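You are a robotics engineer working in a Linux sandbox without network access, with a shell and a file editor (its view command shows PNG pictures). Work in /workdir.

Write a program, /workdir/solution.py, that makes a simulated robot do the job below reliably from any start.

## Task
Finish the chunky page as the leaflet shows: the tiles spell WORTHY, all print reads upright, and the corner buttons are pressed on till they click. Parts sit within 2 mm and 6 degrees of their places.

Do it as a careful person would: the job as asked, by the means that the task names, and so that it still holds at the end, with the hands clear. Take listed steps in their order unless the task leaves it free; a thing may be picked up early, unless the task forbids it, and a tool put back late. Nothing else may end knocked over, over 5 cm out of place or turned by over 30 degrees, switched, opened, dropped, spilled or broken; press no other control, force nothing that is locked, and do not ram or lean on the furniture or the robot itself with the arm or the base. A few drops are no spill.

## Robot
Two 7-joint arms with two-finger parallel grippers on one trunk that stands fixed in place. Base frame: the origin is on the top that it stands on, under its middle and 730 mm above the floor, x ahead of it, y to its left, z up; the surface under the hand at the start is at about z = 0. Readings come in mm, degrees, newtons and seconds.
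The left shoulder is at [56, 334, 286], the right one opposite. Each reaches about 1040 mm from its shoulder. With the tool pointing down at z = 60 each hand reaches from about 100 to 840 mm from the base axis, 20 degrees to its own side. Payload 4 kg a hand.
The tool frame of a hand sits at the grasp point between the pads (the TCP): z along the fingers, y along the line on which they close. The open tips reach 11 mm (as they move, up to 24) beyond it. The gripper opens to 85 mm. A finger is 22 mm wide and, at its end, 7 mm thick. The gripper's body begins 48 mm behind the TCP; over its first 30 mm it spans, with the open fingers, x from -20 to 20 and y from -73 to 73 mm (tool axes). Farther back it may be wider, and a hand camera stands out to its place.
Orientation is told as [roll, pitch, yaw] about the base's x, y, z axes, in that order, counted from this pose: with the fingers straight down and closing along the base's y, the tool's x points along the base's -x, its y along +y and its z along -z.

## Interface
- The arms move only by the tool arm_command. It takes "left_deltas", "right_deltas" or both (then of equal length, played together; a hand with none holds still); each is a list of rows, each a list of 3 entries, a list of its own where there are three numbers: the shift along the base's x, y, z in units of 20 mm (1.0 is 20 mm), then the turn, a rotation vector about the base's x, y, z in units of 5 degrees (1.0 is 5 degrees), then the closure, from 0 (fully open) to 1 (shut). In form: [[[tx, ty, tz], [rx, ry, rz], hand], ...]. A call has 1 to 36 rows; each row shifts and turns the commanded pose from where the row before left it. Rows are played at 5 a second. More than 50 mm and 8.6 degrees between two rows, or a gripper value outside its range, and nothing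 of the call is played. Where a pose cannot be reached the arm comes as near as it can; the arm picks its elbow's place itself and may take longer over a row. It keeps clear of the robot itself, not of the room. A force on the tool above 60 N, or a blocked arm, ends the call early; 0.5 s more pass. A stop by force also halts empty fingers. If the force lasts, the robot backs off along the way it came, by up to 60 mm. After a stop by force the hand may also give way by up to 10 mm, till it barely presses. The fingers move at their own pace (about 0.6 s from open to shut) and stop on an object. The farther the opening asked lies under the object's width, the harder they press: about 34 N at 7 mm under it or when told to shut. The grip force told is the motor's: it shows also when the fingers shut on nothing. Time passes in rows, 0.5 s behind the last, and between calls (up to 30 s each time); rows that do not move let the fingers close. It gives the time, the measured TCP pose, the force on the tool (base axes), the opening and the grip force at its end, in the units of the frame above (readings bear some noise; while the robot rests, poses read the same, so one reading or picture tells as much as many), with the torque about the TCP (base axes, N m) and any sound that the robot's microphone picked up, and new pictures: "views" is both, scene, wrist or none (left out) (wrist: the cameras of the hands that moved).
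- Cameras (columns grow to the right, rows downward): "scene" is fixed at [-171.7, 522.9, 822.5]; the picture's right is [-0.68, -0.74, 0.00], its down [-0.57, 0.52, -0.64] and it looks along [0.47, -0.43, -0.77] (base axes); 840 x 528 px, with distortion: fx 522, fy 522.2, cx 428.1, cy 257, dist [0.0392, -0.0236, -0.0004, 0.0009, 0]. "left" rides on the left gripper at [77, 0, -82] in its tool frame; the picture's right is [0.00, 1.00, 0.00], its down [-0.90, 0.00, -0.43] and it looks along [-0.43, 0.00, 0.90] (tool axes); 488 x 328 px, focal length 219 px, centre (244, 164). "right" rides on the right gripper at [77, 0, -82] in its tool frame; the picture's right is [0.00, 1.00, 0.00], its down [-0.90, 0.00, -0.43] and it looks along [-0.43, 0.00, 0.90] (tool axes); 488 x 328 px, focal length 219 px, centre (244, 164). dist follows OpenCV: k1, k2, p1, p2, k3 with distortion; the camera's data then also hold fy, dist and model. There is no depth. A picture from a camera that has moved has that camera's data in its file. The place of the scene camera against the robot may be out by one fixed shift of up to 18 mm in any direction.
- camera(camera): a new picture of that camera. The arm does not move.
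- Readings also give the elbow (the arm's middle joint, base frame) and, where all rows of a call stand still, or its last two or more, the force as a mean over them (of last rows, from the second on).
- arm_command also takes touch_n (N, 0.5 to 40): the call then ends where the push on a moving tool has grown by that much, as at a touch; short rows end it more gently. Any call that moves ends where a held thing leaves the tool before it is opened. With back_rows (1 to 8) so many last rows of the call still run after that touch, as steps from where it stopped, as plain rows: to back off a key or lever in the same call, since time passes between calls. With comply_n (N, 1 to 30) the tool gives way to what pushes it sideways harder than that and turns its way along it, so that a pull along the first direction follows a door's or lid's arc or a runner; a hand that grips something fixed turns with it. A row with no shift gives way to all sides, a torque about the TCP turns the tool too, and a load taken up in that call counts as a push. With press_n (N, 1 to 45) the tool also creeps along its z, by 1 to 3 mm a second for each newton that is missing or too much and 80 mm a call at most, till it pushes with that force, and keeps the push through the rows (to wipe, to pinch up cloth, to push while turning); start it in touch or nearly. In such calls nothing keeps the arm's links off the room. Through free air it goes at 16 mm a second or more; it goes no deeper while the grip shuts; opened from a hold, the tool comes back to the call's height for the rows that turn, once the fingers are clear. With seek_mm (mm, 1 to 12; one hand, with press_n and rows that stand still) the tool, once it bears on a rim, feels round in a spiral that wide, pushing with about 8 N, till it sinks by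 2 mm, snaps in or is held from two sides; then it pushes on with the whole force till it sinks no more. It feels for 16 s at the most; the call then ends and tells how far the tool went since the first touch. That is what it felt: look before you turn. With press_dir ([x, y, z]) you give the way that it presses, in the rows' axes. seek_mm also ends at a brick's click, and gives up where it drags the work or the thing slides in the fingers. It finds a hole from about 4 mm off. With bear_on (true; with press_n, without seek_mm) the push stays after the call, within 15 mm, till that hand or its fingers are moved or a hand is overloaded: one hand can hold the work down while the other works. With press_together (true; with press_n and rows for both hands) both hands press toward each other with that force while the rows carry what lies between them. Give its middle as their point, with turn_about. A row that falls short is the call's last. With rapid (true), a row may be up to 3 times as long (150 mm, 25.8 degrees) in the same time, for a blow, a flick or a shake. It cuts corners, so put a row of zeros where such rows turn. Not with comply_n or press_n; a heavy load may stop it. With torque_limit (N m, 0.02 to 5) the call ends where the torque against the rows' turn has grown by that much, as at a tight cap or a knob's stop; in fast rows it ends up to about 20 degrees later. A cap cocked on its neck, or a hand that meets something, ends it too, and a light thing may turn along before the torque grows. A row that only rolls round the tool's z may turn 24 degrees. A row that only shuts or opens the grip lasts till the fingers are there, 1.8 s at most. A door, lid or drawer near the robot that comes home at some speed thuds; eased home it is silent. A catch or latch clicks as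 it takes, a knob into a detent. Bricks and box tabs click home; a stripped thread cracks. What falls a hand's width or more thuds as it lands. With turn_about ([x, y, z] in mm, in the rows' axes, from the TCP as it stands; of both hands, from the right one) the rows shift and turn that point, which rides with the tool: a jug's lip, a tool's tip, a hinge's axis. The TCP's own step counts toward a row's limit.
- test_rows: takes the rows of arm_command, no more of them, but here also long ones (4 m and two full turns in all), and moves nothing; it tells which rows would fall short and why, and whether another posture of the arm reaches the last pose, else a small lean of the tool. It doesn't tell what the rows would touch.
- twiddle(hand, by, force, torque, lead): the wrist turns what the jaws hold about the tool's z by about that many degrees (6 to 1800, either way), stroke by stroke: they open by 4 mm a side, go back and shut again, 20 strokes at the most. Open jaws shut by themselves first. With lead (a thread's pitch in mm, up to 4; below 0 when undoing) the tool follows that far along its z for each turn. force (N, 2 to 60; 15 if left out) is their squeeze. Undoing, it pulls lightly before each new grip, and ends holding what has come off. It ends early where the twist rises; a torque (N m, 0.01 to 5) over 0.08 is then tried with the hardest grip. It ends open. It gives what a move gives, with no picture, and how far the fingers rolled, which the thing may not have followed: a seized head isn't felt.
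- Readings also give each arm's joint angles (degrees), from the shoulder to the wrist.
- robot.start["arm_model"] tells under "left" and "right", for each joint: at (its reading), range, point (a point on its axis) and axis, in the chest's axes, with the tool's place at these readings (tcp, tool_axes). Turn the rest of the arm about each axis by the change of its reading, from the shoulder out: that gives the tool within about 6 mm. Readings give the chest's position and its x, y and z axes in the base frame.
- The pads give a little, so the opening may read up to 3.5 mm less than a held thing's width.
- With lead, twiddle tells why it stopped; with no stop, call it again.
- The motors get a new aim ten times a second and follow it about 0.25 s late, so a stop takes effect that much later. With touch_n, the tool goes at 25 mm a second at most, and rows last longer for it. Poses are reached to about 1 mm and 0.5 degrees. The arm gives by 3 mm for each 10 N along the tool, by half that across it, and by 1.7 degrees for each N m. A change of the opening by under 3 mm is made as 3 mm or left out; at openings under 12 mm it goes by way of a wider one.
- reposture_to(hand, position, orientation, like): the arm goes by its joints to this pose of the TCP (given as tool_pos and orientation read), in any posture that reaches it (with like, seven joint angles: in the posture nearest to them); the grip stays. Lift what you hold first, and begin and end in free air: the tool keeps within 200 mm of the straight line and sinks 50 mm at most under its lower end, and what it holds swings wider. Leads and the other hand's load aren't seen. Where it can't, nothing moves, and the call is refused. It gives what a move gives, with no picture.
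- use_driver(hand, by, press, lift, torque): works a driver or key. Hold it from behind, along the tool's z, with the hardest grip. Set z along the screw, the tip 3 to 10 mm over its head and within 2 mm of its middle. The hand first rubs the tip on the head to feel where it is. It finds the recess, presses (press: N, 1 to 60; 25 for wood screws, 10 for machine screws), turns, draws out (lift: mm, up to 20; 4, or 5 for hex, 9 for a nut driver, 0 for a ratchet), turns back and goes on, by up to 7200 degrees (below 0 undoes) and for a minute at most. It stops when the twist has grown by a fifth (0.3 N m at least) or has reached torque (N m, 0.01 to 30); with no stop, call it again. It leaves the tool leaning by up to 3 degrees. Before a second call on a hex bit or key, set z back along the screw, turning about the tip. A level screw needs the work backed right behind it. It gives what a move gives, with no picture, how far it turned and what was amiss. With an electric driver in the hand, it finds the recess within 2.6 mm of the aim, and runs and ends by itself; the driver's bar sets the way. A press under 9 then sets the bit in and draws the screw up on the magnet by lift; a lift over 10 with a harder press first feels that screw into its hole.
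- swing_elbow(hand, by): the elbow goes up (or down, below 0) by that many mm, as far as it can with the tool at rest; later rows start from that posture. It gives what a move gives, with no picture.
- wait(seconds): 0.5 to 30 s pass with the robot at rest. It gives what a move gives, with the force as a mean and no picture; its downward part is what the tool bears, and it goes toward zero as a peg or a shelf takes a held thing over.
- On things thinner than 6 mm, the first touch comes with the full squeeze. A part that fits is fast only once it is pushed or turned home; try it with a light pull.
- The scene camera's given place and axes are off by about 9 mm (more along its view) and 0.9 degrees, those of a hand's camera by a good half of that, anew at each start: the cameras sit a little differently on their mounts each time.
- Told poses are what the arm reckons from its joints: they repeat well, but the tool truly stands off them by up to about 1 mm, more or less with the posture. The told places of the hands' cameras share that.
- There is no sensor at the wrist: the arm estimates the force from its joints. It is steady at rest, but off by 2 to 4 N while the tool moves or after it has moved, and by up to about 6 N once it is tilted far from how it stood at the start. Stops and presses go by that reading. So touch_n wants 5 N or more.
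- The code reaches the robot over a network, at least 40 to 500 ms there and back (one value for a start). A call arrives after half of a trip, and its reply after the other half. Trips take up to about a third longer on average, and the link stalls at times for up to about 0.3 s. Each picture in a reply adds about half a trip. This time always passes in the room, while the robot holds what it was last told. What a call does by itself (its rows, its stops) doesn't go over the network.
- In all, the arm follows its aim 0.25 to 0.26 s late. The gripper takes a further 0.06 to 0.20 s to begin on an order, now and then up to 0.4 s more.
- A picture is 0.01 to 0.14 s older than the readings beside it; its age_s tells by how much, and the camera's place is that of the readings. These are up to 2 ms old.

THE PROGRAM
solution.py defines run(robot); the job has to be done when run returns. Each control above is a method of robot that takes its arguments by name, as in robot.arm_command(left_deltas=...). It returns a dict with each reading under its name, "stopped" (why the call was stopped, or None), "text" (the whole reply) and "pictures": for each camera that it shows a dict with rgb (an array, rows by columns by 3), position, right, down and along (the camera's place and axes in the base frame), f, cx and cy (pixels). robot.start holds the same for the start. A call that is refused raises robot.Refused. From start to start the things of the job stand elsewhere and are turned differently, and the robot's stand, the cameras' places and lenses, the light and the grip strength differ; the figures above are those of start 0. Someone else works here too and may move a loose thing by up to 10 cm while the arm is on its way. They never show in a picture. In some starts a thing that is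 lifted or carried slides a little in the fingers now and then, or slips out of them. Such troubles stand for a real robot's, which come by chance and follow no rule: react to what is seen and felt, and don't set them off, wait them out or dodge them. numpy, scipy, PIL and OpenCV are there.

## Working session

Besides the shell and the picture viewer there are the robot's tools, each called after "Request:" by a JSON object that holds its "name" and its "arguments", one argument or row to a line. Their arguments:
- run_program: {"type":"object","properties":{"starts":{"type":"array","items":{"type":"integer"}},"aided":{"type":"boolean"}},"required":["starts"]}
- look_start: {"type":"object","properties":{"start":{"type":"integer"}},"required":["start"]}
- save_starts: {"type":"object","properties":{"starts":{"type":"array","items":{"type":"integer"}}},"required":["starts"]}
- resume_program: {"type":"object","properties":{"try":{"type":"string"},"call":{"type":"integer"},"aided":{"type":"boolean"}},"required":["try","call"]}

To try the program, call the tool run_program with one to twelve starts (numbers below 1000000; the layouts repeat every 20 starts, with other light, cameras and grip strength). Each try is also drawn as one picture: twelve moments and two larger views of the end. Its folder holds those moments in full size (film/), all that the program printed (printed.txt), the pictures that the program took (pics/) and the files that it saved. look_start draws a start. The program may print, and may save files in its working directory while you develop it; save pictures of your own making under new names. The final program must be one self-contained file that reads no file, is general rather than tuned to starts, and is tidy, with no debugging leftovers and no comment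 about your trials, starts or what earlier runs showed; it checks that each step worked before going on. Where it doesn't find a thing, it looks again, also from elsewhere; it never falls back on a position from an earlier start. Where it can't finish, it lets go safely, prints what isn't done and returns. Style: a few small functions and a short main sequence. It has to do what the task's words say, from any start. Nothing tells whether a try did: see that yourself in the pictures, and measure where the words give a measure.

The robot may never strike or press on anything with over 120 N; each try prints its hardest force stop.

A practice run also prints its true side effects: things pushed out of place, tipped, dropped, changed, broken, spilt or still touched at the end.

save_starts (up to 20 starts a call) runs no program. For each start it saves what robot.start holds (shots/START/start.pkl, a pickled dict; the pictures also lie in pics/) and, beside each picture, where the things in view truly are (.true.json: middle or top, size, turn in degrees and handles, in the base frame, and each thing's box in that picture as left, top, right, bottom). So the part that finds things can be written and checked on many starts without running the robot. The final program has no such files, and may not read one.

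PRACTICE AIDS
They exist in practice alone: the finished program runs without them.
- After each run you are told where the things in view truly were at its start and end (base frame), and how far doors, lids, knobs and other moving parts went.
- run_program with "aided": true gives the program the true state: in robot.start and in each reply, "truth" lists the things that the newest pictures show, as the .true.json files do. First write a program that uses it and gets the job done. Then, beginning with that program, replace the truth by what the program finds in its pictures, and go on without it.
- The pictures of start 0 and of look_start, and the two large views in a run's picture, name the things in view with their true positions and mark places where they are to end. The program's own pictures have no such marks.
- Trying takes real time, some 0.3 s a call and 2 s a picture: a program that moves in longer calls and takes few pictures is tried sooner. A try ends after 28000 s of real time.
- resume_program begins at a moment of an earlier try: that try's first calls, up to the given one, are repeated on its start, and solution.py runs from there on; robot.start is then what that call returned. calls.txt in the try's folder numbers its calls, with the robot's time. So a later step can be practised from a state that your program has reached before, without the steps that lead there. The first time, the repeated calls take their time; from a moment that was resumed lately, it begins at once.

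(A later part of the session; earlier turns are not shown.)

```bash
cd /workdir && cat src/e_arm.py src/f_setup.py
```

```text
# ---------------------------------------------------------------- the arms

UPPER_ARM, FOREARM, HAND = 421.0, 314.5, 309.5
OPEN = 85.0
CAMERA = np.array([77.0, 0.0, -82.0])
DOWN = turn(y=180)
TRAVEL_HEIGHT = 80.0
SIDE_WALL, BACK_WALL, ELBOW_RADIUS = 620.0, 345.0, 78.0


class Blocked(Exception):
    """A move was stopped, refused or fell short."""


def tip_reach(opening):
    """How far the fingertips stand beyond the TCP."""
    return np.sqrt(57.15 ** 2 - (opening / 2 - 5.2) ** 2) - 33.0


def hand_points(opening):
    """Points on the fingers, and on the rest of the hand, its camera and the wrist."""
    tip, half = tip_reach(opening), opening / 2
    fingers = [(x, side * (half + y), tip - back) for x in np.linspace(-11, 11, 7) for side in (-1, 1)
               for back in (0, 4, 8, 13, 19, 26, 35) for y in (0, 7 + back ** 2 / 70)]
    rest = [(x, y, -55) for x in (-20, 20) for y in (-73, 0, 73)]
    rest += [(x, y, z) for x in (62, 100) for y in (-16, 16) for z in (-74, -112)]
    rest += [(x, y, z) for x in (-46, 85) for y in (-46, 46) for z in (-170, -340)]
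    return np.array(fingers), np.array(rest, float)


def lifted(pose):
    """The pose, raised if need be till the hand and what it holds pass over all parts."""
    return above(pose, max(52 - carry(pose, np.vstack(hand_points(20)))[:, 2].min(), 0))


class Arm:
    """One arm. It is kept elbow up, and its poses are told by position, lean and the wrist's twist."""

    def __init__(self, robot, name):
        self.robot, self.name = robot, name
        self.side = 1 if name == "right" else -1
        base = robot.start["arm_model"][name]["point"][0]
        self.shoulder = np.array(robot.start["chest position"]) + [base[0], base[1], 0]
        self.mount = np.eye(4)
        self.asked, self.balance = OPEN, 1.0
        self.page = self.reference = None
        self.clicks = 0
        self.read(robot.start)

    def read(self, reply):
        self.reply = reply
        self.pose = shift(*reply[f"{self.name}_tool_pos"])
        self.pose[:3, :3] = Rotation.from_euler("xyz", reply[f"{self.name}_orientation"], degrees=True).as_matrix()
        self.pose = self.pose @ DOWN
        self.joints = np.array(reply[f"{self.name}_joint angles"])
        self.elbow = np.array(reply[f"{self.name}_elbow"])
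        self.opening = reply[f"{self.name}_gripper_width"]
        self.squeeze = reply[f"{self.name}_finger_force"]
        self.force = np.array(reply[f"{self.name}_contact_force"])
        self.clicks += bool(re.search("heard:.*(snap|click)", reply.get("text", "")))

    def wrist(self, pose):
        return pose[:3, 3] - HAND * pose[:3, 2] - self.shoulder

    def coordinates(self, pose):
        """x, y, z, the lean as a level rotation vector, and the twist."""
        axis = np.cross([0, 0, 1], -pose[:3, 2])
        lean = unit(axis) * tilt(pose @ DOWN)
        yaw = heading((turn(*-lean) @ pose @ DOWN)[:, 0])
        return np.r_[pose[:3, 3], lean[:2], wrap(180 + self.side * (yaw - heading(self.wrist(pose))))]

    def pose_at(self, coordinates):
        leaning = shift(*coordinates[:3]) @ turn(*coordinates[3:5])
        wrist = self.wrist(leaning @ DOWN)
        too_near = np.sqrt(max(252 ** 2 - wrist[2] ** 2, 0)) - length(wrist[:2])
        yaw = heading(wrist) + self.side * (coordinates[5] - 180)
        return shift(*unit(wrist[:2]) * max(too_near, 0)) @ leaning @ turn(z=yaw) @ DOWN

    def posture(self, pose):
        """Joint angles for a pose, with the elbow straight above the line from shoulder to wrist."""
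        wrist = self.wrist(pose)
        reach, angle = length(wrist), lambda cosine: np.degrees(np.arccos(np.clip(cosine, -1, 1)))
        elbow = angle((reach ** 2 - UPPER_ARM ** 2 - FOREARM ** 2) / (2 * UPPER_ARM * FOREARM))
        upper = angle(wrist[2] / reach) - angle((UPPER_ARM ** 2 + reach ** 2 - FOREARM ** 2) / (2 * UPPER_ARM * reach))
        rest = turn(y=-upper - elbow) @ turn(z=-heading(wrist)) @ pose
        roll = (heading(rest[:, 2]) + 90) % 180 - 90
        rest = turn(z=-roll) @ rest
        bend = heading(rest[[2, 0], 2])
        twist = wrap(180 - self.side * heading((turn(y=-bend) @ rest)[:, 0]))
        return np.array([self.side * heading(wrist), upper, 0, elbow, -self.side * roll, bend, twist])

    def reaches(self, pose):
        joints = self.posture(pose)
        return (252 < length(self.wrist(pose)) < 725 and joints[1] < 100 and abs(joints[5]) < 110
                and abs(self.coordinates(pose)[5]) < 158)

    def elbow_room(self, pose=None):
        """How far the elbow is from the side wall: now, or in the elbow-up posture of a pose."""
        elbow = self.elbow
        if pose is not None:
            swing, upper = self.posture(pose)[:2]
            elbow = self.shoulder + carry(turn(z=self.side * swing) @ turn(y=upper), UPPER_ARM * UP)
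        return np.inf if self.page is None else SIDE_WALL - ELBOW_RADIUS - carry(inverse(self.page), elbow)[0]

    def has_room(self, pose, opening=OPEN):
        """Whether the hand reaches this pose, above the parts, before the leaflet and clear of the walls."""
        rest = carry(pose, hand_points(opening)[1])
        x, y, _ = carry(inverse(self.page), rest).T
        leaflet = (y > 180 + 0.42 * rest[:, 2]) & (np.abs(x) < 270)
        return (self.reaches(pose) and rest[:, 2].min() > 27 and not leaflet.any() and y.max() < BACK_WALL - 25
                and np.abs(x).max() < SIDE_WALL - 30 and self.elbow_room(pose) > 30 + tilt(pose @ DOWN))

    def way(self, start, end, stride, sweep=8.0):
        """Poses from start to end, at most stride mm and sweep degrees apart."""
        first, last = self.coordinates(start), self.coordinates(end)
        count = int(length(last[:3] - first[:3]) / stride) + 1
        while True:
            poses = [self.pose_at(first + (last - first) * k / count) for k in range(1, count)] + [end]
            steps = np.array([difference(a, b) for a, b in zip([start] + poses, poses)])
            excess = max(length(steps[:, :3]).max() / stride, length(steps[:, 3:]).max() / sweep)
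            if excess <= 1 or count > 200:
                return poses
            count = int(count * min(excess, 2)) + 1

    def rows(self, poses, opening):
        steps = [difference(a, b) for a, b in zip([self.pose] + poses, poses)]
        return [[list(s[:3] / 20), list(s[3:] / 5), float(np.clip(1 - opening / OPEN, 0, 1))] for s in steps]

    def safe_rows(self, poses):
        """How many poses can be played before the elbow, which swings as it likes, might near the wall."""
        poses = poses[:36]
        if self.page is None:
            return len(poses)
        steps = np.diff([self.coordinates(pose)[:5] for pose in [self.pose] + poses], axis=0)
        swing = np.cumsum(0.1 * length(steps[:, :3]) + 4 * length(steps[:, 3:]))
        swing += max(self.elbow_room(self.pose) - self.elbow_room(), 0)
        return int(np.sum(np.cumprod(np.array([self.elbow_room(pose) for pose in poses]) - swing > 12)))

    def play(self, poses, **options):
        """Go through the poses; tells whether the call ran to its end."""
        while poses:
            if self.safe_rows(poses) < len(poses[:36]) and self.elbow_room() < self.elbow_room(self.pose) - 15:
                with contextlib.suppress(self.robot.Refused):
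                    self.read(self.robot.swing_elbow(hand=self.name, by=150))
            count = len(poses) if "press_n" in options else max(self.safe_rows(poses), 1)
            if self.elbow_room(poses[0]) < min(self.elbow_room(self.pose) - 1, 15):
                raise Blocked("the elbow would meet the wall")
            rows, poses = self.rows(poses[:count], self.asked), poses[count:]
            self.read(self.robot.arm_command(**{f"{self.name}_deltas": rows}, **options))
            if self.reply["stopped"]:
                return False
        return True

    def move(self, *stops, stride=40.0):
        """Go through free air by way of these poses."""
        poses = [pose for a, b in zip((self.pose,) + stops, stops) for pose in self.way(a, b, stride)]
        done = self.play(poses)
        miss = difference(self.pose, stops[-1])
        if not done or length(miss[:3]) > 8 or length(miss[3:]) > 4:
            raise Blocked(self.reply["stopped"] or "the pose is out of reach")

    def feel(self, goal, stride=3.0, force=6.0):
        """Go toward the goal until the hand touches something; tells whether it got there untouched."""
        return self.play(self.way(self.pose, goal, stride), touch_n=force)

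    def press(self, force, **options):
        """Push along the fingers with this force, then ease off again."""
        self.play([self.pose] * 10, press_n=force, **options)
        if length(self.force) > 12:
            self.play([self.pose] * 6, press_n=4)

    def grip(self, opening):
        self.asked = opening
        self.play([self.pose] * 2)

    def reposture(self, pose):
        angles = Rotation.from_matrix((pose @ DOWN)[:3, :3]).as_euler("xyz", degrees=True)
        try:
            self.read(self.robot.reposture_to(hand=self.name, position=list(pose[:3, 3]), orientation=list(angles),
                                              like=list(self.posture(pose))))
        except self.robot.Refused as refusal:
            raise Blocked(str(refusal)) from refusal
        if self.reply["stopped"]:
            raise Blocked(self.reply["stopped"])

    def gate(self, pose):
        """The nearest upright pose at travelling height where the hand can turn freely."""
        here = self.coordinates(pose)
        front = 440 if self.page is None else self.page[0, 3] + 120
        spots = (grid(np.arange(-500, 501, 10), np.arange(-800, 801, 10)) + here[:2]).reshape(-1, 2)
        own, other = length(spots - self.shoulder[:2]), length(spots - self.shoulder[:2] * [1, -1])
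        spots = spots[(spots[:, 0] > 210) & (spots[:, 0] < front) & (own > 280) & (own < 650) & (other > 230)]
        spot = spots[np.argmin(length(spots - here[:2]))]
        return self.pose_at(np.r_[spot, np.clip(here[2], TRAVEL_HEIGHT, 230), 0, 0, here[5]])

    def route(self, goal):
        """Stops up to where the wrist is turned, and the stops from there to the goal."""
        first, last = self.gate(self.pose), self.gate(goal)
        rise = [lifted(self.pose), first]
        turned = self.pose_at(np.r_[self.coordinates(first)[:5], self.coordinates(last)[5]])
        return rise, [turned, last, lifted(goal), goal]

    def travel(self, goal):
        leave, arrive = self.route(goal)
        if abs(self.coordinates(goal)[5] - self.coordinates(self.pose)[5]) > 45 or abs(self.joints[2]) > 30:
            self.move(*distinct(self.pose, leave))
            self.reposture(arrive[0])
            self.move(*distinct(self.pose, arrive))
        elif length(difference(self.pose, goal)[:2]) < 15:
            self.move(goal)
        else:
            self.move(*distinct(self.pose, leave + arrive[1:]))

    def may_go(self, *goals, opening=OPEN):
        """Whether the robot itself leaves room to go to these poses, one after the other."""
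        leave, arrive = self.route(goals[0])
        stops = distinct(self.pose, leave + arrive + list(goals[1:]))
        poses = [pose for a, b in zip([self.pose] + stops, stops) for pose in self.way(a, b, 150, 60)]
        try:
            return "short" not in self.robot.test_rows(**{f"{self.name}_deltas": self.rows(poses, opening)})["text"]
        except self.robot.Refused:
            return False

    def look(self):
        self.play([self.pose], views="none")
        picture = self.robot.camera(camera=self.name)["pictures"][self.name]
        return View(picture, self)


def distinct(start, stops):
    """The stops without those that only repeat the one before."""
    kept = [b for a, b in zip([start] + stops, stops[:-1]) if np.abs(difference(a, b)).max() > 2]
    return kept + stops[-1:]


# ---------------------------------------------------------------- getting ready

def upright(x, y, z, yaw):
    return shift(x, y, z) @ turn(z=yaw) @ DOWN


def aimed(orientation, target, distance):
    """The tool pose that has the target in the middle of the hand camera's picture."""
    focus = CAMERA + distance * np.array([-0.43, 0, 0.9])
    return placed(orientation, target - orientation[:3, :3] @ focus)


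def park(arm):
    """Out of the other arm's way, with the camera turned to the middle."""
    middle = 0 if arm.page is None else arm.page[1, 3]
    y = middle - 450 if arm.side > 0 else max(middle + 450, 520)
    goal = arm.pose_at([330, y, 230, 0, 0, -90])
    if length(difference(arm.pose, goal)[:3]) > 20:
        arm.travel(goal)


def find_page(robot, arm):
    """Roughly where the page lies: from the first pictures, or else from places above the table."""
    found = [search_page(View(picture)) for picture in robot.start["pictures"].values()]
    for y in (-50, 100, -200):
        if max(match for match, _ in found) > 0.6:
            break
        arm.travel(upright(380, y, 280, 180))
        found.append(search_page(arm.look()))
    match, page = max(found, key=lambda item: item[0])
    if match < 0.45:
        raise Blocked("the page wasn't found")
    return page


def study_page(arm):
    """Calibrate the arm's camera on the page and keep the page's print. Returns the views taken."""
    page, views = arm.page, []
    for twist, lean, distance in ((100, 0, 150), (-110, 0, 150), (0, 25, 205)):
        for outward in (0, 15, 30):
            straight = arm.pose_at(np.r_[page[:3, 3] + [0, 0, 230], 0, 0, twist]) @ turn(y=lean)
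            goal = aimed(turn(*np.cross([0, 0, outward], unit(page[:3, 3] - arm.shoulder))) @ straight,
                         page[:3, 3], distance)
            if arm.reaches(goal):
                arm.travel(goal)
                views.append(arm.look())
                break
    mount, page, agreeing = calibrate(views)
    if agreeing < 0.7:
        raise Blocked(f"the {arm.name} camera doesn't show the page's pockets clearly")
    arm.mount, arm.page = mount, page
    arm.reference = page_print(views[-1], fit_pockets(views[-1], page)[0])
    board = carry(page, at_height(grid(np.r_[-130:-90:4, 90:130:4], np.arange(-100, 101, 4)), BOARD_TOP - PAGE_TOP))
    shades = [sample(view.rgb, view.project(board[view.sees(board)])) for view in views]
    arm.balance = BOARD_RGB / np.mean([np.median(shade, axis=0) for shade in shades], axis=0)
    return views


def survey(arm, again=False):
    """Views over the arm's side of the table; when asked again, from other places."""
    side, views = arm.side, []
    places = [(50, 230, 180), (0, 130, -90 * side), (0, 350, -90 * side), (-20, 370, 90 * side)]
    if again:
        places = [(-40, 60, 30 * side), (20, 330, 0), (110, 400, 180), (60, 60, 180), (-60, 150, 180)]
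    for ahead, aside, yaw in places:
        options = [upright(arm.page[0, 3] + ahead + more, arm.page[1, 3] - side * aside, 200 if again else 220,
                           yaw + turned) for more in (0, 50) for turned in (0, 25, -25)]
        goal = next((pose for pose in options if arm.has_room(pose) and arm.may_go(pose)), None)
        if goal is not None:
            arm.travel(goal)
            views.append(arm.look())
    return views


def look_at(arm, point, earlier=()):
    """A close view of a point, from a side that the earlier views don't have."""
    twist_now, options = arm.coordinates(arm.pose)[5], []
    leans = [(0, 0)] + [(lean, way) for lean in (15, 30) for way in np.radians(range(0, 360, 45))]
    for twist, (lean, way), distance in itertools.product(range(-150, 151, 30), leans, (165, 220)):
        straight = arm.pose_at(np.r_[point + 300 * UP, 0, 0, twist])
        pose = aimed(turn(lean * np.cos(way), lean * np.sin(way)) @ straight, point, distance)
        eye = unit(carry(pose, CAMERA) - point)
        alike = sum(max(eye @ unit(view.camera[:3, 3] - point) - 0.6, 0) for view in earlier)
        cost = lean + distance / 3 + abs(twist - twist_now) / 20 + 400 * alike + 300 * max(0.8 - eye[2], 0)
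        options.append((cost, pose))
    ranked = (pose for _, pose in sorted(options, key=lambda option: option[0]))
    roomy = (pose for pose in ranked if arm.has_room(pose) and carry(pose, hand_points(OPEN)[0])[:, 2].min() > 48)
    goal = next((pose for pose in itertools.islice(roomy, 40) if arm.may_go(pose)), None)
    if goal is None:
        raise Blocked("no place to look from")
    arm.travel(goal)
    return arm.look()
```

```bash
cd /workdir && cat src/g_grasp.py src/h_hands.py
```

```text
# ---------------------------------------------------------------- planning a grasp

Found = namedtuple("Found", "shape pose views")
Plan = namedtuple("Plan", "cost arm tool width opening target")


def closing_turns(shape, for_page):
    """Turns of the hand against a part. On the page, the fingers have to pass between its neighbours."""
    if shape is BUTTON:
        return range(0, 360, 15)
    if for_page:
        return (90, 270) if shape is PLAQUE else (0, 180)
    return np.arange(0, 360, 7.5 if shape.winged else 90)


def fingertips(shape, yaw, pitch):
    """The pose of the point between the fingertips, in the part's axes."""
    tips = turn(z=yaw) @ turn(y=pitch) @ DOWN
    if not shape.winged:
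        return above(tips, shape.height / 2)
    across = shape.shell @ tips[:3, 1]
    x, y, _ = shape.shell[[across.argmin(), across.argmax()]].mean(axis=0)
    return shift(x if yaw % 180 else 0, y, shape.shell[:, 2].max() - 1.5) @ tips @ shift(z=5 if pitch else 3.5)


def contact(shape, tips):
    """The fingertips centred on the part, its width between them, and how doubtful that hold is."""
    points = carry(inverse(tips), shape.shell)
    across = points[:, 1]
    points = points[(np.abs(points[:, 0]) < 10.5) & (points[:, 2] < -1.5)]
    if len(points) < 20:
        return tips, 0, np.inf
    low, high = points[:, 1].min(), points[:, 1].max()
    first, second = points[points[:, 1] < low + 0.4], points[points[:, 1] > high - 0.4]
    apart = np.maximum(np.maximum(first.min(axis=0) - second.max(axis=0), second.min(axis=0) - first.max(axis=0)), 0)
    skew = np.degrees(np.hypot(apart[0], apart[2]) / (high - low))
    depth = -max(first[:, 2].min(), second[:, 2].min())
    missed = 0 if shape.winged else np.ptp(across) - (high - low)
    doubt = 2 * skew + 10 * max(4.5 - depth, 0) + 30 * missed + length(tips[:2, 3])
    return tips @ shift(y=(low + high) / 2), high - low, doubt if skew < 20 else np.inf


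def ground(found, page, points):
    """Heights of what lies under these points near a part: the table, the board or the page."""
    level = carry(found.pose, found.shape.hull)[:, 2].min()
    heights = np.full(len(points), 0.0 if level < 4 else BOARD_TOP)
    for view, offset in itertools.product(found.views if level < 4 else (), 2 * CROSS):
        pixels = view.project(at_height(points[:, :2], BOARD_TOP) + offset)
        heights[sample(view.maps("board"), pixels)[:, [0, 3]].min(axis=1) > 0.7] = BOARD_TOP
    at_stud = length(carry(inverse(page), points)[:, None, :2] - STUDS).min(axis=1) < 5
    heights = np.where(on_page(page, points, 12), PAGE_TOP + np.where(at_stud, 5, 1), heights)
    return np.maximum(heights, level + 3) if isinstance(found.shape, Overturned) else heights


def clearance(points, others):
    """About how far these points keep from the other parts."""
    planes = [carry(inverse(pose), points) @ shape.planes[:, :3].T + shape.planes[:, 3] for shape, pose in others]
    return min([distances.max(axis=1).min() for distances in planes], default=np.inf)


def holds(found, page, others, for_page, rest=None):
    """Ways to take a part: cost, tool pose, width and opening. rest is the orientation to set it down in."""
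    shape, pose = found.shape, found.pose
    for yaw, pitch in itertools.product(closing_turns(shape, for_page), [0] if for_page else range(-180, 180, 15)):
        tips = fingertips(shape, yaw, pitch)
        leans = [tilt(other @ tips @ DOWN) for other in (pose, np.eye(4) if rest is None else rest)]
        if max(leans) > 64 or abs((pose @ tips)[2, 1]) > 0.5:
            continue
        width = np.ptp(shape.shell @ tips[:3, 1])
        fingers = hand_points(width)[0] - tip_reach(width) * UP
        fingers = np.vstack([fingers, fingers + np.sign(fingers) * [0, 4, 0]])
        if rest is not None:
            lack = 1.2 + carry(rest, shape.hull)[:, 2].min() - carry(rest @ tips, fingers)[:, 2].min()
            tips = shift(*rest[2, :3] * max(lack, 0)) @ tips
        points = carry(pose @ tips, fingers)
        lack = max(np.max(1.2 + ground(found, page, points) - points[:, 2]), 0)
        tips, width, doubt = contact(shape, shift(*pose[2, :3] * lack) @ tips)
        if doubt > 60 or for_page and lack > 1:
            continue
        tool = pose @ tips @ shift(z=-tip_reach(width))
        for play in (12, 9, 7, 5):
            room = clearance(carry(tool, hand_points(width + play)[0]), others)
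            if room > 2.5:
                break
        crowding = 12 - play + 25 * max(2.5 - room, 0)
        yield doubt + crowding + 0.4 * leans[0] + 0.2 * leans[1], tool, width, width + play


def plans_for_page(arms, found, others, place):
    """Plans that take a part which lies flat straight to its place."""
    if tilt(found.pose) > 3 or isinstance(found.shape, Overturned):
        return
    shape = found.shape
    for cost, tool, width, opening in holds(found, arms[0].page, others, True):
        for arm, spin in itertools.product(arms, range(0, 360, shape.symmetry or 360)):
            spins = [spin]
            if shape is BUTTON:
                spins = [angle - heading((inverse(found.pose) @ tool)[:, 1]) for angle in (0, 180, 20, 160, 200, 340)]
            for rank, angle in enumerate(spins):
                target = place @ turn(z=angle)
                seat = arm.page @ target @ inverse(found.pose) @ tool
                if arm.has_room(tool, opening) and arm.has_room(above(seat, 30), width):
                    twists = np.array([arm.coordinates(pose)[5] for pose in (arm.pose, tool, seat)])
                    effort = np.abs(np.diff(twists)).sum() / 60 + 3 * (rank > 1) + 25 * (arm is not arms[0])
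                    yield Plan(cost + effort, arm, tool, width, opening, target)


def next_rests(found):
    """Orientations to set a part down in: upright, or on its side if it lies overturned."""
    if tilt(found.pose) < 110 and not isinstance(found.shape, Overturned):
        return [np.eye(4)]
    return [turn(x=90), turn(x=-90), turn(y=90), turn(y=-90)]


def plans_for_board(arms, found, others, place, spots):
    """Plans that set a part down on the open board, from where it can be taken better."""
    shape = found.shape
    for rest in next_rests(found):
        for cost, tool, width, opening in holds(found, arms[0].page, others, False, rest):
            for arm in [arm for arm in arms if arm.has_room(tool, opening)]:
                options = itertools.product(spots, (0, 30, -30, 60, -60, 90, -90, 120, -120, 150, -150, 180))
                for rank, (spot, yaw) in enumerate(options):
                    target = placed(turn(z=yaw) @ arm.page @ place @ rest, spot)
                    target = above(target, BOARD_TOP - carry(target, shape.hull)[:, 2].min())
                    down = target @ inverse(found.pose) @ tool
                    if arm.has_room(down, opening) and arm.has_room(lifted(down), opening):
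                        yield Plan(cost + rank + 10 * (arm is not arms[0]), arm, tool, width, opening, target)
                        break


def free_spots(page, views, near):
    """Places beside the page where the views show only bare board all round, the best first."""
    disc = grid(*[np.arange(-56, 57, 4)] * 2).reshape(-1, 2)
    disc = at_height(disc[length(disc) < 57], 0)
    spots = carry(page, at_height(grid(np.r_[-300:-149:25, 150:301:25], np.arange(-70, 101, 25)), -6)).reshape(-1, 3)
    rated = []
    for spot in spots:
        view = next((view for view in views[::-1] if length(view.camera[:3, 3] - spot) < 450
                     and view.sees(spot + disc).all()), None)
        if view is not None:
            covered = np.mean(sample(view.maps("board"), view.project(spot + disc))[:, 0] < 0.3)
            rated.append((4000 * covered + length(spot - page[:3, 3]) + 0.2 * length(spot - near), spot))
    return [spot for _, spot in sorted(rated, key=lambda item: item[0])[:4]]


# ---------------------------------------------------------------- handling a part

def is_holding(arm):
    return arm.squeeze > 3 and arm.opening > arm.asked - 1


def close_on(arm, shape, width):
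    """Close the fingers on a part: firmly, or on a butterfly just enough to carry it."""
    arm.grip(width - (2.2 if shape.winged else 7))
    for _ in range(2 if shape.winged else 0):
        if arm.squeeze < 4.5:
            arm.grip(arm.asked - 3.1)
    if not is_holding(arm) or abs(arm.opening - width) > (7 if shape.winged else 3):
        raise Blocked("the fingers didn't close on the part")


def let_go(arm, play=6.0):
    """Open a little and draw the fingers back."""
    arm.grip(min(arm.opening + play, OPEN))
    arm.move(arm.pose @ shift(z=-16), stride=15)
    arm.move(lifted(arm.pose))


def pick(plan, found):
    """Take a part, after a last look from just above it. Returns its pose in the tool's axes."""
    arm, shape = plan.arm, found.shape
    arm.asked = plan.opening
    arm.travel(plan.tool @ shift(z=-32))
    view = arm.look()
    seen = search_near(shape, view, found.pose, np.eye(4), [2, 2, 0.01, 0.01, 0.01, 3])
    pose = found.pose
    if shape.score([view], seen[None])[0] > least_score(shape) - 0.2:
        pose = fit_resting(shape, [view] + [other for other in found.views if other.arm is arm], seen)
    elif tilt(found.pose) < 3 and tilt(plan.tool @ DOWN) < 20:
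        raise Blocked("the part is no longer where it was seen")
    held = inverse(plan.tool) @ found.pose
    tool = pose @ inverse(held) if shape.symmetry else shift(*(pose - found.pose)[:3, 3]) @ plan.tool
    arm.move(tool @ shift(z=-16), stride=20)
    arm.feel(tool, force=7)
    if length(difference(arm.pose, tool)[:3]) > 2.5:
        raise Blocked("the fingers met something on the way down")
    held = inverse(arm.pose) @ tool @ held
    close_on(arm, shape, plan.width)
    arm.move(above(arm.pose, 12), stride=10)
    return shift(y=(inverse(plan.tool) @ found.pose - held)[1, 3]) @ held


def set_down(arm, held, target):
    tool = target @ inverse(held)
    arm.travel(above(tool, 25))
    arm.feel(above(tool, -4))
    if arm.pose[2, 3] > tool[2, 3] + 7:
        raise Blocked("something lies where the part was to be set down")
    arm.move(above(arm.pose, 0.5))
    let_go(arm, 8)


def see_in_hand(arm, shape, held):
    """The page's pose, and the held part's pose in the tool's axes: about held, unless it has slid or swung."""
    view = arm.look()
    page = track_page(view, arm.page, arm.reference)
    if page is None or not is_holding(arm):
        raise Blocked("the page or the part in the hand can't be seen")
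    change = lambda pose: difference(held @ shift(*shape.anchor), inverse(view.tool) @ pose @ shift(*shape.anchor))
    fits = []
    for along, down, swing, handicap in ((0.7, 0.5, 0.5, 0), (0.3, 4, 0.5, 0.08), (1.5, 4, 6, 0.25)):
        spread = [along, 0.7, down, 0.3, swing, 1.5]
        start = search_near(shape, view, view.tool @ held, view.tool, spread)
        pose = fit_edges(shape, [view], start, lambda pose: change(pose) / spread)
        fits.append((shape.score([view], pose[None])[0] - handicap, inverse(view.tool) @ pose))
    return page, max(fits, key=lambda fit: fit[0])[1]


def insert(arm, shape, held, target):
    """Line the held part up with its place by sight and lower it in; on the rim, feel round for the way in."""
    clicks = arm.clicks
    for reach in (2, 3, 4):
        arm.travel(above(arm.page @ target @ inverse(held), 22))
        page, held = see_in_hand(arm, shape, held)
        arm.page = shift(*page[:2, 3], PAGE_TOP) @ turn(z=heading(page[:, 0]))
        seat = page @ target @ inverse(held)
        if tilt(seat @ DOWN) > 10:
            raise Blocked("the part has swung too far in the fingers")
        arm.move(above(seat, 10), stride=10)
        arm.feel(above(seat, -5), stride=2)
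        gap = lambda: arm.pose[2, 3] - seat[2, 3]
        first_gap = gap()
        if first_gap > 7:
            raise Blocked("something is in the way of the part")
        if first_gap > (1.8 if shape is BUTTON else 1):
            arm.press(10, seek_mm=reach)
        if arm.clicks > clicks or gap() < max(1.8, first_gap - 2.5):
            return
        arm.move(above(arm.pose, 12), stride=10)
    raise Blocked("the part doesn't go into its place")


def press_on(arm, place):
    """Press the button on this stud with the shut fingers; tells whether one is there and now fast."""
    top, clicks = carry(arm.page @ place, [0, 0, BUTTON.height + tip_reach(0)]), arm.clicks
    arm.grip(0.0)
    arm.travel(arm.pose_at(np.r_[top + 16 * UP, 0, 0, np.clip(arm.coordinates(arm.pose)[5], -150, 150)]))
    bare = arm.feel(above(arm.pose, -21), stride=2) or arm.pose[2, 3] < top[2] - 2.5
    if not bare and 3 < arm.pose[2, 3] - top[2] < 6:
        arm.press(10, seek_mm=3)
    level = not bare and arm.pose[2, 3] < top[2] + 3
    for force in (30, 45, 45):
        if level and arm.clicks == clicks:
            arm.press(force)
    arm.move(above(arm.pose, 35), stride=20)
    if arm.clicks > clicks:
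        return True
    arm.asked = OPEN
    return level and shows_in_place(look_at(arm, carry(arm.page, place[:3, 3])), BUTTON, place)


def put_in(arm, shape, held, target):
    """Put the held part into its place, a button till it clicks, and let go; tells whether it is there."""
    clicks = arm.clicks
    insert(arm, shape, held, target)
    if shape is BUTTON and arm.clicks == clicks:
        arm.press(22)
    let_go(arm, 5)
    if shape is BUTTON:
        return arm.clicks > clicks or press_on(arm, target)
    return shows_in_place(arm.look(), shape, target)


def is_at(shape, pose, goal):
    """Whether a part in this pose sits at the goal, well within what is allowed."""
    miss = difference(goal, pose)
    turned = abs(wrap(miss[5] * 360 / shape.symmetry)) * shape.symmetry / 360 if shape.symmetry else 0
    return length(miss[:2]) < 1.5 and abs(miss[2]) < 1.5 and tilt(pose) < 4 and turned < 5


def shows_in_place(view, shape, place):
    page = track_page(view, view.arm.page, view.arm.reference)
    if page is None:
        return False
    goal = page @ place
    pose = search_near(shape, view, goal, goal, [1.5, 1.5, 0.01, 0.01, 0.01, 3])
    return is_at(shape, pose, goal) and shape.score([view], pose[None])[0] > least_score(shape)
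```

```bash
cd /workdir && cat src/i_job.py src/z_run.py dev/rec.py dev/mk.sh dev/sum.py dev/ed.py
```

```text
# ---------------------------------------------------------------- the job

TIME_LIMIT = 4000.0
Step = namedtuple("Step", "name shape place")
STEPS = [Step(name, shape, shift(x, y, -POCKET_DEPTH) @ turn(z=angle))
         for (name, shape), (x, y, angle, *_) in zip(SHAPES.items(), POCKETS)]
STEPS += [Step(f"button {k + 1}", BUTTON, shift(x, y)) for k, (x, y) in enumerate(STUDS)]


def least_score(shape):
    """The score under which a close view isn't taken to show this part."""
    return 1.5 if shape is BUTTON else 1.2 if shape.solid else 1.7


class Job:
    def __init__(self, robot):
        self.robot = robot
        self.arms = [Arm(robot, "right"), Arm(robot, "left")]
        self.surveys, self.close_views, self.done = [], [], []

    @property
    def arm(self):
        """The arm at work; the other one is parked."""
        return self.arms[0]

    @property
    def views(self):
        return self.surveys + self.close_views

    def missing(self):
        return [step for step in STEPS if step not in self.done]

    def use(self, arm):
        if arm is not self.arm:
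            park(self.arm)
            arm.page = self.arm.page
            self.arms.reverse()

    def prepare(self):
        """Find the page, calibrate both hand cameras on it and look over the table."""
        for arm in self.arms:
            arm.reposture(arm.pose_at([370, arm.pose[1, 3], 260, 0, 0, 90]))
        page = find_page(self.robot, self.arm)
        for arm in self.arms:
            arm.page = page
        park(self.arms[1])
        self.surveys = []
        for arm in list(self.arms):
            self.use(arm)
            self.surveys += study_page(arm) + survey(arm)

    def seated(self):
        return [(step.shape, self.arm.page @ step.place) for step in self.done]

    def is_loose(self, point):
        """Whether something seen at this point may be a part that is still to be done."""
        return in_work_area(self.arm.page, point) and all(
            length((point - pose[:3, 3])[:2]) > 0.6 * shape.radius + 4 for shape, pose in self.seated())

    def parts_near(self, view, point, radius, shapes):
        """The parts of these shapes that a view shows near a point: (score, shape, pose), the likeliest first."""
        where = lambda other: length((other - point)[:2]) < radius and self.is_loose(other)
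        fits = [(score, shape, pose) for shape in shapes
                for pose, score in candidates(shape, [view], self.arm.page, where)]
        return sorted(fits, key=lambda fit: -fit[0])

    def inspect(self, shape, point):
        """Look closely for a part near a point. Returns it and its neighbours, or None."""
        side = 1 if point[1] < self.arm.page[1, 3] else -1
        if abs(point[1] - self.arm.page[1, 3]) > 110 or point[0] < 150:
            self.use(next(arm for arm in self.arms if arm.side == side))
        arm = self.arm
        arm.asked = OPEN
        views = [look_at(arm, at_height(point[:2], 15))]
        fits = self.parts_near(views[0], point, 130, {step.shape for step in self.missing()})
        beaten = lambda fit: any(other[0] > fit[0] and other[0] > least_score(other[1]) and
                                 length((other[2] - fit[2])[:2, 3]) < fit[1].radius for other in fits)
        fits = [fit for fit in fits if not beaten(fit)]
        mine = [fit for fit in fits if fit[1] is shape and fit[0] > least_score(shape) - 0.6]
        if not mine:
            return None
        score, _, pose = max(mine, key=lambda fit: fit[0] - length(fit[2][:2, 3] - point[:2]) / 300)
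        middle = carry(pose, shape.anchor)
        if length((middle - point)[:2]) > 35:
            views = [look_at(arm, middle)]
        while True:
            pose, _ = search_pose(shape, views, views[0].project(middle), arm.page)
            scores = [shape.score([view], pose[None])[0] for view in views]
            clear = tilt(pose) < 1 and min(scores) > max(least_score(shape), 1.6)
            if len(views) == 3 or clear and len(views) >= min(len(levels_at(arm.page, middle)), 2):
                break
            views.append(look_at(arm, carry(pose, shape.anchor), views))
        self.close_views = (self.close_views + views)[-6:]
        if max(scores) < least_score(shape):
            return None
        others = [(kind, other) for score, kind, other in fits
                  if score > least_score(kind) and length((other - pose)[:2, 3]) > shape.radius]
        return Found(shape, fit_resting(shape, views, pose), views), others + self.seated()

    def leads(self, shape, last_seen):
        """Points to look for a part at: where it was last, then what the surveys show, then new surveys."""
        if last_seen is not None:
            yield last_seen
        for again in (None, True, False):
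            if again is not None:
                self.surveys, self.close_views = self.surveys[-10:] if not again else [], []
                for arm in list(self.arms):
                    self.use(arm)
                    self.surveys += survey(arm, again)
            where = lambda point: self.is_loose(point) and (again is not None or not on_page(self.arm.page, point, 8))
            for pose, score in candidates(shape, self.views, self.arm.page, where)[:6]:
                if score > 1.0:
                    yield carry(pose, shape.anchor)

    def find(self, shape, last_seen):
        for point in self.leads(shape, last_seen):
            if self.arm.reply["clock"] > TIME_LIMIT:
                raise TimeoutError("the time is up")
            with contextlib.suppress(Blocked):
                sighting = self.inspect(shape, point)
                if sighting:
                    return sighting
        return None, None

    def choose(self, step, found, others):
        """The best plan that the robot has room for, and whether it leads to the page."""
        for for_page in (True, False):
            plans = (plans_for_page(self.arms, found, others, step.place) if for_page else
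                     plans_for_board(self.arms, found, others, step.place, self.spots(found.pose)))
            for plan in sorted(plans, key=lambda plan: plan.cost)[:40]:
                if (plan.cost < 60 or not for_page) and plan.arm.may_go(
                        plan.tool @ shift(z=-32), plan.tool, opening=plan.opening):
                    return plan, for_page
        raise Blocked("no way to take the part")

    def spots(self, near):
        return free_spots(self.arm.page, self.views, near[:3, 3])

    def advance(self, step, found, others):
        """Move a part to its place, or else to where it can be taken better; tells whether it is in place."""
        if is_at(step.shape, found.pose, self.arm.page @ step.place):
            return step.shape is not BUTTON or press_on(self.arm, step.place)
        plan, for_page = self.choose(step, found, others)
        self.use(plan.arm)
        held = pick(plan, found)
        for view in self.views:
            view.ignore(carry(found.pose, step.shape.anchor), step.shape.radius + 4)
        if for_page:
            return put_in(plan.arm, step.shape, held, plan.target)
        set_down(plan.arm, held, plan.target)
        return False

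    def recover(self):
        """After a mishap: set down on the board what is still held, and lift the hand clear."""
        arm = self.arm
        with contextlib.suppress(Blocked):
            arm.move(lifted(arm.pose), stride=15) if is_holding(arm) else let_go(arm)
        for spot in self.spots(arm.pose):
            if is_holding(arm):
                with contextlib.suppress(Blocked):
                    twist = np.clip(arm.coordinates(arm.pose)[5], -140, 140)
                    arm.travel(arm.pose_at(np.r_[spot[:2], 70, 0, 0, twist]))
                    arm.feel(above(arm.pose, -42))
                    let_go(arm)

    def finish(self, step):
        """Find one part and bring it to its place, again and again if need be."""
        last_seen = None
        for _ in range(8):
            try:
                found, others = self.find(step.shape, last_seen)
                if found is None:
                    return
                last_seen = carry(found.pose, step.shape.anchor)
                if self.advance(step, found, others):
                    self.done.append(step)
                    return
            except Blocked:
                self.recover()
            if carry(self.arm.pose, 24 * UP)[2] < 75:
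                last_seen = carry(self.arm.pose, 40 * UP)

    def check(self):
        """Look the page over; an unfastened part that no view shows in its place counts as not done."""
        self.arm.asked, views, doubtful = OPEN, [], [step for step in self.done if step.shape is not BUTTON]
        while doubtful and len(views) < 4:
            point = self.arm.page @ doubtful[0].place if views else self.arm.page
            views.append(look_at(self.arm, point[:3, 3], views[1:]))
            doubtful = [step for step in doubtful if not shows_in_place(views[-1], step.shape, step.place)]
        self.done = [step for step in self.done if step not in doubtful]

    def withdraw(self):
        for arm in self.arms:
            with contextlib.suppress(Blocked):
                park(arm)


def run(robot):
    job = Job(robot)
    try:
        job.prepare()
        for _ in range(3):
            for step in job.missing():
                job.finish(step)
            job.check()
            if not job.missing():
                break
    except (Blocked, TimeoutError) as trouble:
        print("Stopped:", trouble)
    job.withdraw()
    missing = ", ".join(step.name for step in job.missing())
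    print(f"Not done: {missing}" if missing else "The page is finished.")


# ---- dev recorder
import pickle, time, traceback, sys
SHOTS=[]; LOGF=open('log.txt','w'); CLOCK=[0]; T0=time.time()
def fmt(x):
    if isinstance(x,np.ndarray): return '['+' '.join('%.2f'%v if abs(v)<20 else '%.0f'%v for v in x.ravel())+']'
    return '%.2f'%x if isinstance(x,float) else str(x)
def log(*a): print('%4d'%CLOCK[0],*map(fmt,a),file=LOGF,flush=True)
def ps(P): return np.r_[P[:3,3].round(),round(heading(P[:,0])),round(tilt(P))].astype(int).tolist()
class Spy:
    def __init__(s,r): s._r=r; s.start=r.start; s.Refused=r.Refused; s.truth=r.start.get('truth'); s.n=0
    def __getattr__(s,k):
        fn=getattr(s._r,k)
        def call(**kw):
            s.n+=1
            try: rep=fn(**kw)
            except s.Refused as e: log('   ! refused',k,str(e)[:200]); raise
            CLOCK[0]=rep.get('clock',CLOCK[0])
            if rep.get('truth'): s.truth=rep['truth']
            ex=[l[:150] for l in rep['text'].split('\n') if not l.startswith(('left_','right_','chest','clock','left joints','right joints','taken','stops so','every row','hardest','stopped'))]
            st=rep.get('stopped') or ''
            if k!='test_rows' and (ex or st and not('changed by as much' in st)): log('   !',k,'call',s.n,st[:130].replace('; the commanded pose is now the measured one',''),[e for e in ex if 'stopped in' not in e])
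            if rep.get('pictures'): s.pic=rep['pictures']
            return rep
        return call
TAG=['']
def wrap_(owner,name,after):
    g=globals(); fn=getattr(owner,name) if owner else g[name]
    def w(*a,**k):
        old=TAG[0]
        if name!='look': TAG[0]=name
        try: r=fn(*a,**k)
        finally: TAG[0]=old
        after(r,*a,**k); return r
    setattr(owner,name,w) if owner else g.__setitem__(name,w)
def _look(v,self):
    p=dict(self.robot.pic[self.name]); p['rgb']=cv2.imencode('.png',p['rgb'])[1]; v.id=len(SHOTS)
    SHOTS.append(dict(tag=TAG[0],hand=self.name,pic=p,tool=self.pose,w=self.opening,truth=self.robot.truth,mount=self.mount,page=self.page,balance=self.balance,t=self.reply['clock']))
wrap_(Arm,'look',_look)
_bi=Blocked.__init__
def _binit(s,*a): _bi(s,*a); log('  BLOCKED',str(a[0])[:150],'in',[f.name for f in traceback.extract_stack()[-6:-1] if f.name!='w'][-3:],'shot',len(SHOTS)-1)
Blocked.__init__=_binit
NAME={v:k for k,v in SHAPES.items()}; NAME[BUTTON]='button'
wrap_(None,'study_page',lambda r,arm: log('calib',arm.name,len(r),ps(arm.page),difference(np.eye(4),arm.mount)))
wrap_(None,'survey',lambda r,arm,*a: log('survey',arm.name,len(r),a))
wrap_(Job,'inspect',lambda r,s,sh,pt: log(' inspect',NAME[sh],pt[:2].round(),s.arm.name,'shot',len(SHOTS)-1,None if r is None else (ps(r[0].pose),[round(float(sh.score([v],r[0].pose[None])[0]),2) for v in r[0].views],[NAME[k] for k,p in r[1] if length((p-r[0].pose)[:2,3])<70])))
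wrap_(Job,'choose',lambda r,s,*a: log(' plan','page' if r[1] else 'board',r[0].arm.name,'cost',r[0].cost,'w',r[0].width,r[0].opening,'lean',round(tilt(r[0].tool@DOWN)),'' if r[1] else (ps(r[0].target),round(tilt(r[0].target@inverse(a[1].pose)@r[0].tool@DOWN)))))
wrap_(None,'close_on',lambda r,arm,sh,w: log(' grip',arm.asked,arm.opening,arm.squeeze))
def _sih(r,arm,sh,held):
    SHOTS[-1].update(page_seen=r[0],held=r[1],expected=held,shape=NAME[sh]); c=lambda h:h@shift(*sh.anchor)
    log('  hand shot',len(SHOTS)-1,difference(c(held),c(r[1])),'page',difference(arm.page,r[0])[[0,1,2,5]])
wrap_(None,'see_in_hand',_sih)
def _feel(r,arm,goal,**k):
    log('  feel','free' if r else 'touch',difference(goal,arm.pose)[[0,1,2,5]],'F',arm.force)
wrap_(Arm,'feel',_feel)
_press=Arm.press
def press(arm,force,**k):
    p=arm.pose; _press(arm,force,**k); log('  press',force,k,difference(p,arm.pose)[:3],'F',arm.force)
Arm.press=press
def _sip(r,v,sh,place):
    if not r or TAG[0]!='check':
        page=track_page(v,v.arm.page,v.arm.reference)
        if page is None: return log(' in place: no page, shot',v.id)
        g=page@place; pose=search_near(sh,v,g,g,[1.5,1.5,.01,.01,.01,3]); log(' in place',r,NAME[sh],'shot',v.id,difference(g,pose)[[0,1,5]],float(sh.score([v],pose[None])[0]))
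wrap_(None,'shows_in_place',_sip)
wrap_(None,'press_on',lambda r,*a: log(' tapped',r))
TIME_LIMIT=2600
wrap_(Job,'check',lambda r,s: log('== check',[x.name for x in s.missing()]))
wrap_(Job,'finish',lambda r,s,st: log('==',st.name,st in s.done,'real',int(time.time()-T0),'cpu',int(time.process_time())))
import os,socket,resource
log(socket.gethostname(),os.cpu_count(),os.path.exists('/workdir/src'),os.environ.get('OMP_NUM_THREADS'))
_run=run
_nr=next_rests; _pp=plans_for_page
def run(robot):
    spy=Spy(robot); J=[]; init=Job.__init__
    def _init(s,r): init(s,r); J.append(s)
    Job.__init__=_init
    try: _run(spy)
    except Exception: log(traceback.format_exc()); print('EXC')
    log('rss',resource.getrusage(0).ru_maxrss//1000)
    pickle.dump(dict(shots=SHOTS,arms={a.name:dict(mount=a.mount,page=a.page,reference=a.reference,balance=a.balance) for a in J[0].arms}),open('shots.pkl','wb'))
#!/bin/bash
cd /workdir; cat src/[a-z]_*.py > dev/sol.py; cat dev/sol.py dev/rec.py $1 > solution.py; cd /tmp; python -c "import sys; sys.path.insert(0,'/workdir'); import solution"
# summary of a batch: python sum.py 012 [-v]
import sys,glob,re
for d in sorted(glob.glob(f'/workdir/runs/{sys.argv[1]}*'),key=lambda d:int(d.split('start')[1])):
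    L=open(d+'/log.txt').read().split('\n')
    n=lambda p:sum(p in l for l in L)
    print('#####',d.split('/')[-1],open(d+'/printed.txt').read().strip()[-150:],'| t',L[-2][:5],'seeks',n('seek_mm'),'hand',n('hand shot'),'staged',n('plan board'),'inspNone',sum('inspect' in l and l.endswith('None') for l in L),[l[5:] for l in L if 'real' in l][-1:],[l[5:] for l in L if 'rss' in l])
    for l in L:
        if any(k in l for k in('BLOCKED','False','Traceback','Error','no page','tapped','thud','crack','left the')) or 'check [' in l and '[]' not in l: print(l[:190])
class Ed:
    def __init__(s,f): s.f='/workdir/src/'+f; s.s=open(s.f).read()
    def rep(s,a,b):
        assert s.s.count(a)>=1,('MISSING',a); assert s.s.count(a)==1,('MULTI',a)
        s.s=s.s.replace(a,b); open(s.f,'w').write(s.s); return s
    def between(s,a,b,new):
        i=s.s.index(a); j=s.s.index(b,i+1) if b else len(s.s); s.s=s.s[:i]+new+s.s[j:]; open(s.f,'w').write(s.s); return s
```

View /workdir/start0/pics/000_scene.png

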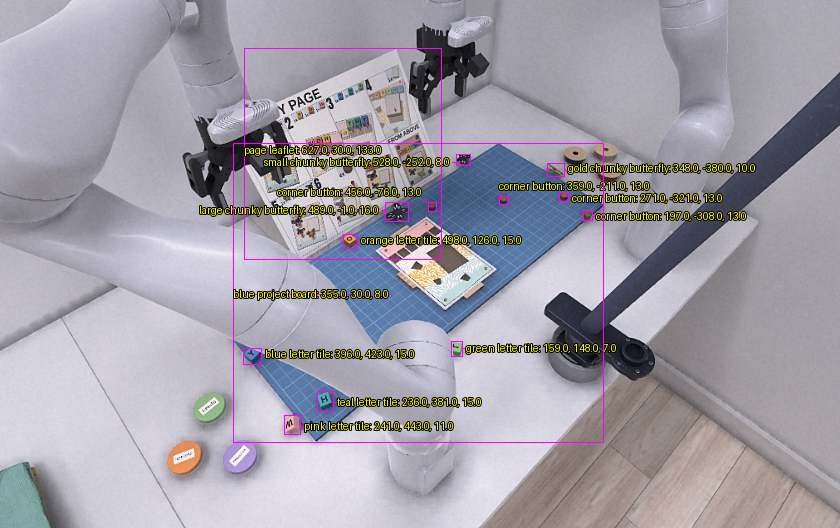

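```bash
cd /workdir && cat dev/data.py dev/t21.py dev/topple.py; ls runs
```

```text
import sys,pickle,glob,os
sys.path.insert(0,'/workdir/dev')
from sol import *
from types import SimpleNamespace
np.set_printoptions(precision=2,suppress=True,linewidth=160)
KEY={'pink':'W','orange l':'O','yellow l':'R','green l':'T','teal':'H','blue l':'Y','verse':'plaque','large':'large','small':'small','gold':'gold','corner':'button'}
def key(n):
    for k,v in KEY.items():
        if n.startswith(k): return v
def mkview(s,mount=None,balance=None):
    p=dict(s['pic']); p['rgb']=cv2.imdecode(p['rgb'],1)
    return View(p,SimpleNamespace(mount=s['mount'] if mount is None else mount,pose=s['tool'],opening=s['w'],balance=s.get('balance',1.0) if balance is None else balance,name=s['hand']))
def load(run): return pickle.load(open(glob.glob(f'/workdir/runs/{run}*/shots.pkl')[0],'rb'))
RUNS=['009_start0']+['010_start%d'%k for k in (2,3,4,5,7,8,10,11,12,13,14,17)]
def mosaic(ims,cols,name,size=None):
    h=max(i.shape[0] for i in ims); w=max(i.shape[1] for i in ims)
    rows=(len(ims)+cols-1)//cols; M=np.zeros((rows*h,cols*w,3),np.uint8)
    for k,i in enumerate(ims):
        if i.dtype!=np.uint8: i=(np.clip(i,0,1)*255).astype(np.uint8)
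        if i.ndim==2: i=np.dstack([i]*3)
        M[k//cols*h:k//cols*h+i.shape[0],k%cols*w:k%cols*w+i.shape[1]]=i
    cv2.imwrite(name,M[...,::-1])
CAL=pickle.load(open('/workdir/dev/cal.pkl','rb')) if os.path.exists('/workdir/dev/cal.pkl') else None
def looks(runs=None):
    for r in runs or RUNS:
        for s in load(r)['shots']:
            if not s['tag'].startswith('look'): continue
            w=s['tag'].split(); c=np.array([float(w[-2]),float(w[-1])]); name=' '.join(w[1:-2])
            ts=[t for t in s['truth'] if t['name']==name and length(np.array(t['centre'][:2])-c)<5]
            if ts: yield r,s,key(name),ts[0]
def crop(v,c,half=32,z=3):
    p=v.project(np.array(c,float)); M=np.float32([[z,0,z*(half-p[0])],[0,z,z*(half-p[1])]])
    return cv2.warpAffine(v.rgb,M,(2*half*z,2*half*z),flags=cv2.INTER_CUBIC),M
REF=pickle.load(open('/workdir/dev/ref.pkl','rb'))
def view_of(r,s): return mkview(s,CAL[r,s['hand']]['mount'],BOARD_RGB/REF[r,s['hand']][3:])
SH={k:SHAPES['tile '+k] for k in 'WORTHY'}; SH.update(plaque=PLAQUE,button=BUTTON,**{k:SHAPES[k+' butterfly'] for k in('large','small','gold')})
SH.update(SHAPES)
def overlay(v,shape,pose,half=36,z=3,txt=''):
    im,M=crop(v,carry(pose,shape.anchor),half,z); im=(np.clip(im,0,1)*255).astype(np.uint8)
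    shown,b=shape.edges_seen(unit(carry(inverse(pose),v.camera[:3,3])-shape.anchor))
    for p in v.project(carry(pose,shape.edges[0][shown])):
        q=M@np.r_[p,1]; cv2.circle(im,tuple(np.int32(q*16)),12,(255,0,0),-1,cv2.LINE_AA,4)
    a,b=[M@np.r_[v.project(carry(pose,np.array(p,float))),1] for p in((0,shape.radius*.6,shape.height),(0,shape.radius*.9,shape.height))]
    cv2.line(im,tuple(np.int32(a)),tuple(np.int32(b)),(255,0,255),2)
    cv2.putText(im,txt,(2,11),0,0.4,(255,255,0),1); return im
def groups(runs=None):
    G={}
    for r,s,k,t in looks(runs): G.setdefault((r,s['tag']),[]).append((r,s,k,t))
    return G.values()
from data import *
import sol
A=[];Bd=[];F=[]
for run in ['012_start1','012_start6','012_start9']:
    for s in load(run)['shots'][15:(105 if run!='012_start9' else 140)]:
        if s['tag'] not in('inspect','check','finish'): continue
        v=mkview(s); page=s['page']
        bs=[np.array(t['centre'],float) for t in s['truth'] if t['name']=='corner button']
        if length(page[:3,3]-v.camera[:3,3])<330 and s['tag']!='finish':
            for pose,sc in candidates(BUTTON,[v],page,lambda p:on_page(page,p,10)):
                d=min([length((b-pose[:3,3])[:2]) for b in bs]+[99])
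                if d>10: F.append(round(sc,2))
        for c in bs:
            if length(c-v.camera[:3,3])>230 or not v.sees(c+CROSS*14).all(): continue
            z=c[2]-5; g=shift(c[0],c[1],z); p=search_near(BUTTON,v,g,g,[1.5,1.5,.01,.01,.01,3]); sc=BUTTON.score([v],p[None])[0]
            (A if z>12 else Bd).append((sc,length((p-g)[:2,3])))
q=lambda X:print(len(X),np.percentile(np.array(X)[:,0],[0,5,25,50,75]),np.percentile(np.array(X)[:,1],[50,90,100]))
q(A);q(Bd);print(len(F),sorted(F)[-12:])

# ---- experiment: overturn parts and look at them
def truth_of(spy,name):
    return [t for t in spy.truth if t['name'].startswith(name)]
def _run(robot):
    global next_rests,plans_for_page
    job=Job(robot); job.prepare(); plans_for_page=lambda *a:[]
    for k,name in((7,'large'),(8,'small'),(9,'gold'),(6,'verse'),(10,'corner')):
        step=STEPS[k]
        try:
            found,others=job.find(step.shape,None)
            next_rests=lambda f:[turn(x=90),turn(x=-90),turn(y=90),turn(y=-90)]
            plan,_=job.choose(step,found,others); job.use(plan.arm); arm=plan.arm
            held=pick(plan,found)
            goal=above(plan.target@inverse(held),40); arm.travel(goal)
            end=max((goal@shift(z=24)@turn(y=a)@shift(z=-24) for a in(33,-33)),key=lambda p:tilt(p@DOWN))
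            end=above(end,20-carry(end,hand_points(OPEN)[1])[:,2].min()); log('drop from',carry(end@held,step.shape.hull)[:,2].min(),tilt(end@held))
            arm.play([goal@shift(z=24)@turn(y=0)@shift(z=-24)]+[shift(*difference(goal,end)[:3]*q)@placed(turn(*difference(goal,end)[3:]*q)@goal,goal[:3,3]) for q in np.linspace(.1,1,10)])
            arm.grip(OPEN); arm.move(above(arm.pose,50))
            point=plan.target[:3,3]; views=[look_at(arm,at_height(point[:2],15))]
            t=min(truth_of(robot,name),key=lambda t:length(t['centre']-point)); log('TOPPLED',t); views=[]
            TAG[0]='look '+name
            for _ in range(3): views.append(look_at(arm,np.array(t['centre']),views))
            TAG[0]=''; job.close_views=(job.close_views+views)[-6:]
            if k==10: next_rests,plans_for_page=_nr,_pp; job.finish(step)
        except Exception as e:
            log('fail',name,repr(e)); job.recover()
002_start8
003_start0
004_start1
005_start1
006_start1
007_start1
008_start1
008_start13
008_start27
009_start0
010_start10
010_start11
010_start12
010_start13
010_start14
010_start17
010_start2
010_start3
010_start4
010_start5
010_start7
010_start8
011_start21
012_start1
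012_start6
012_start9
013_start19
013_start26
013_start49
014_start19
014_start26
015_start19
016_start26
```

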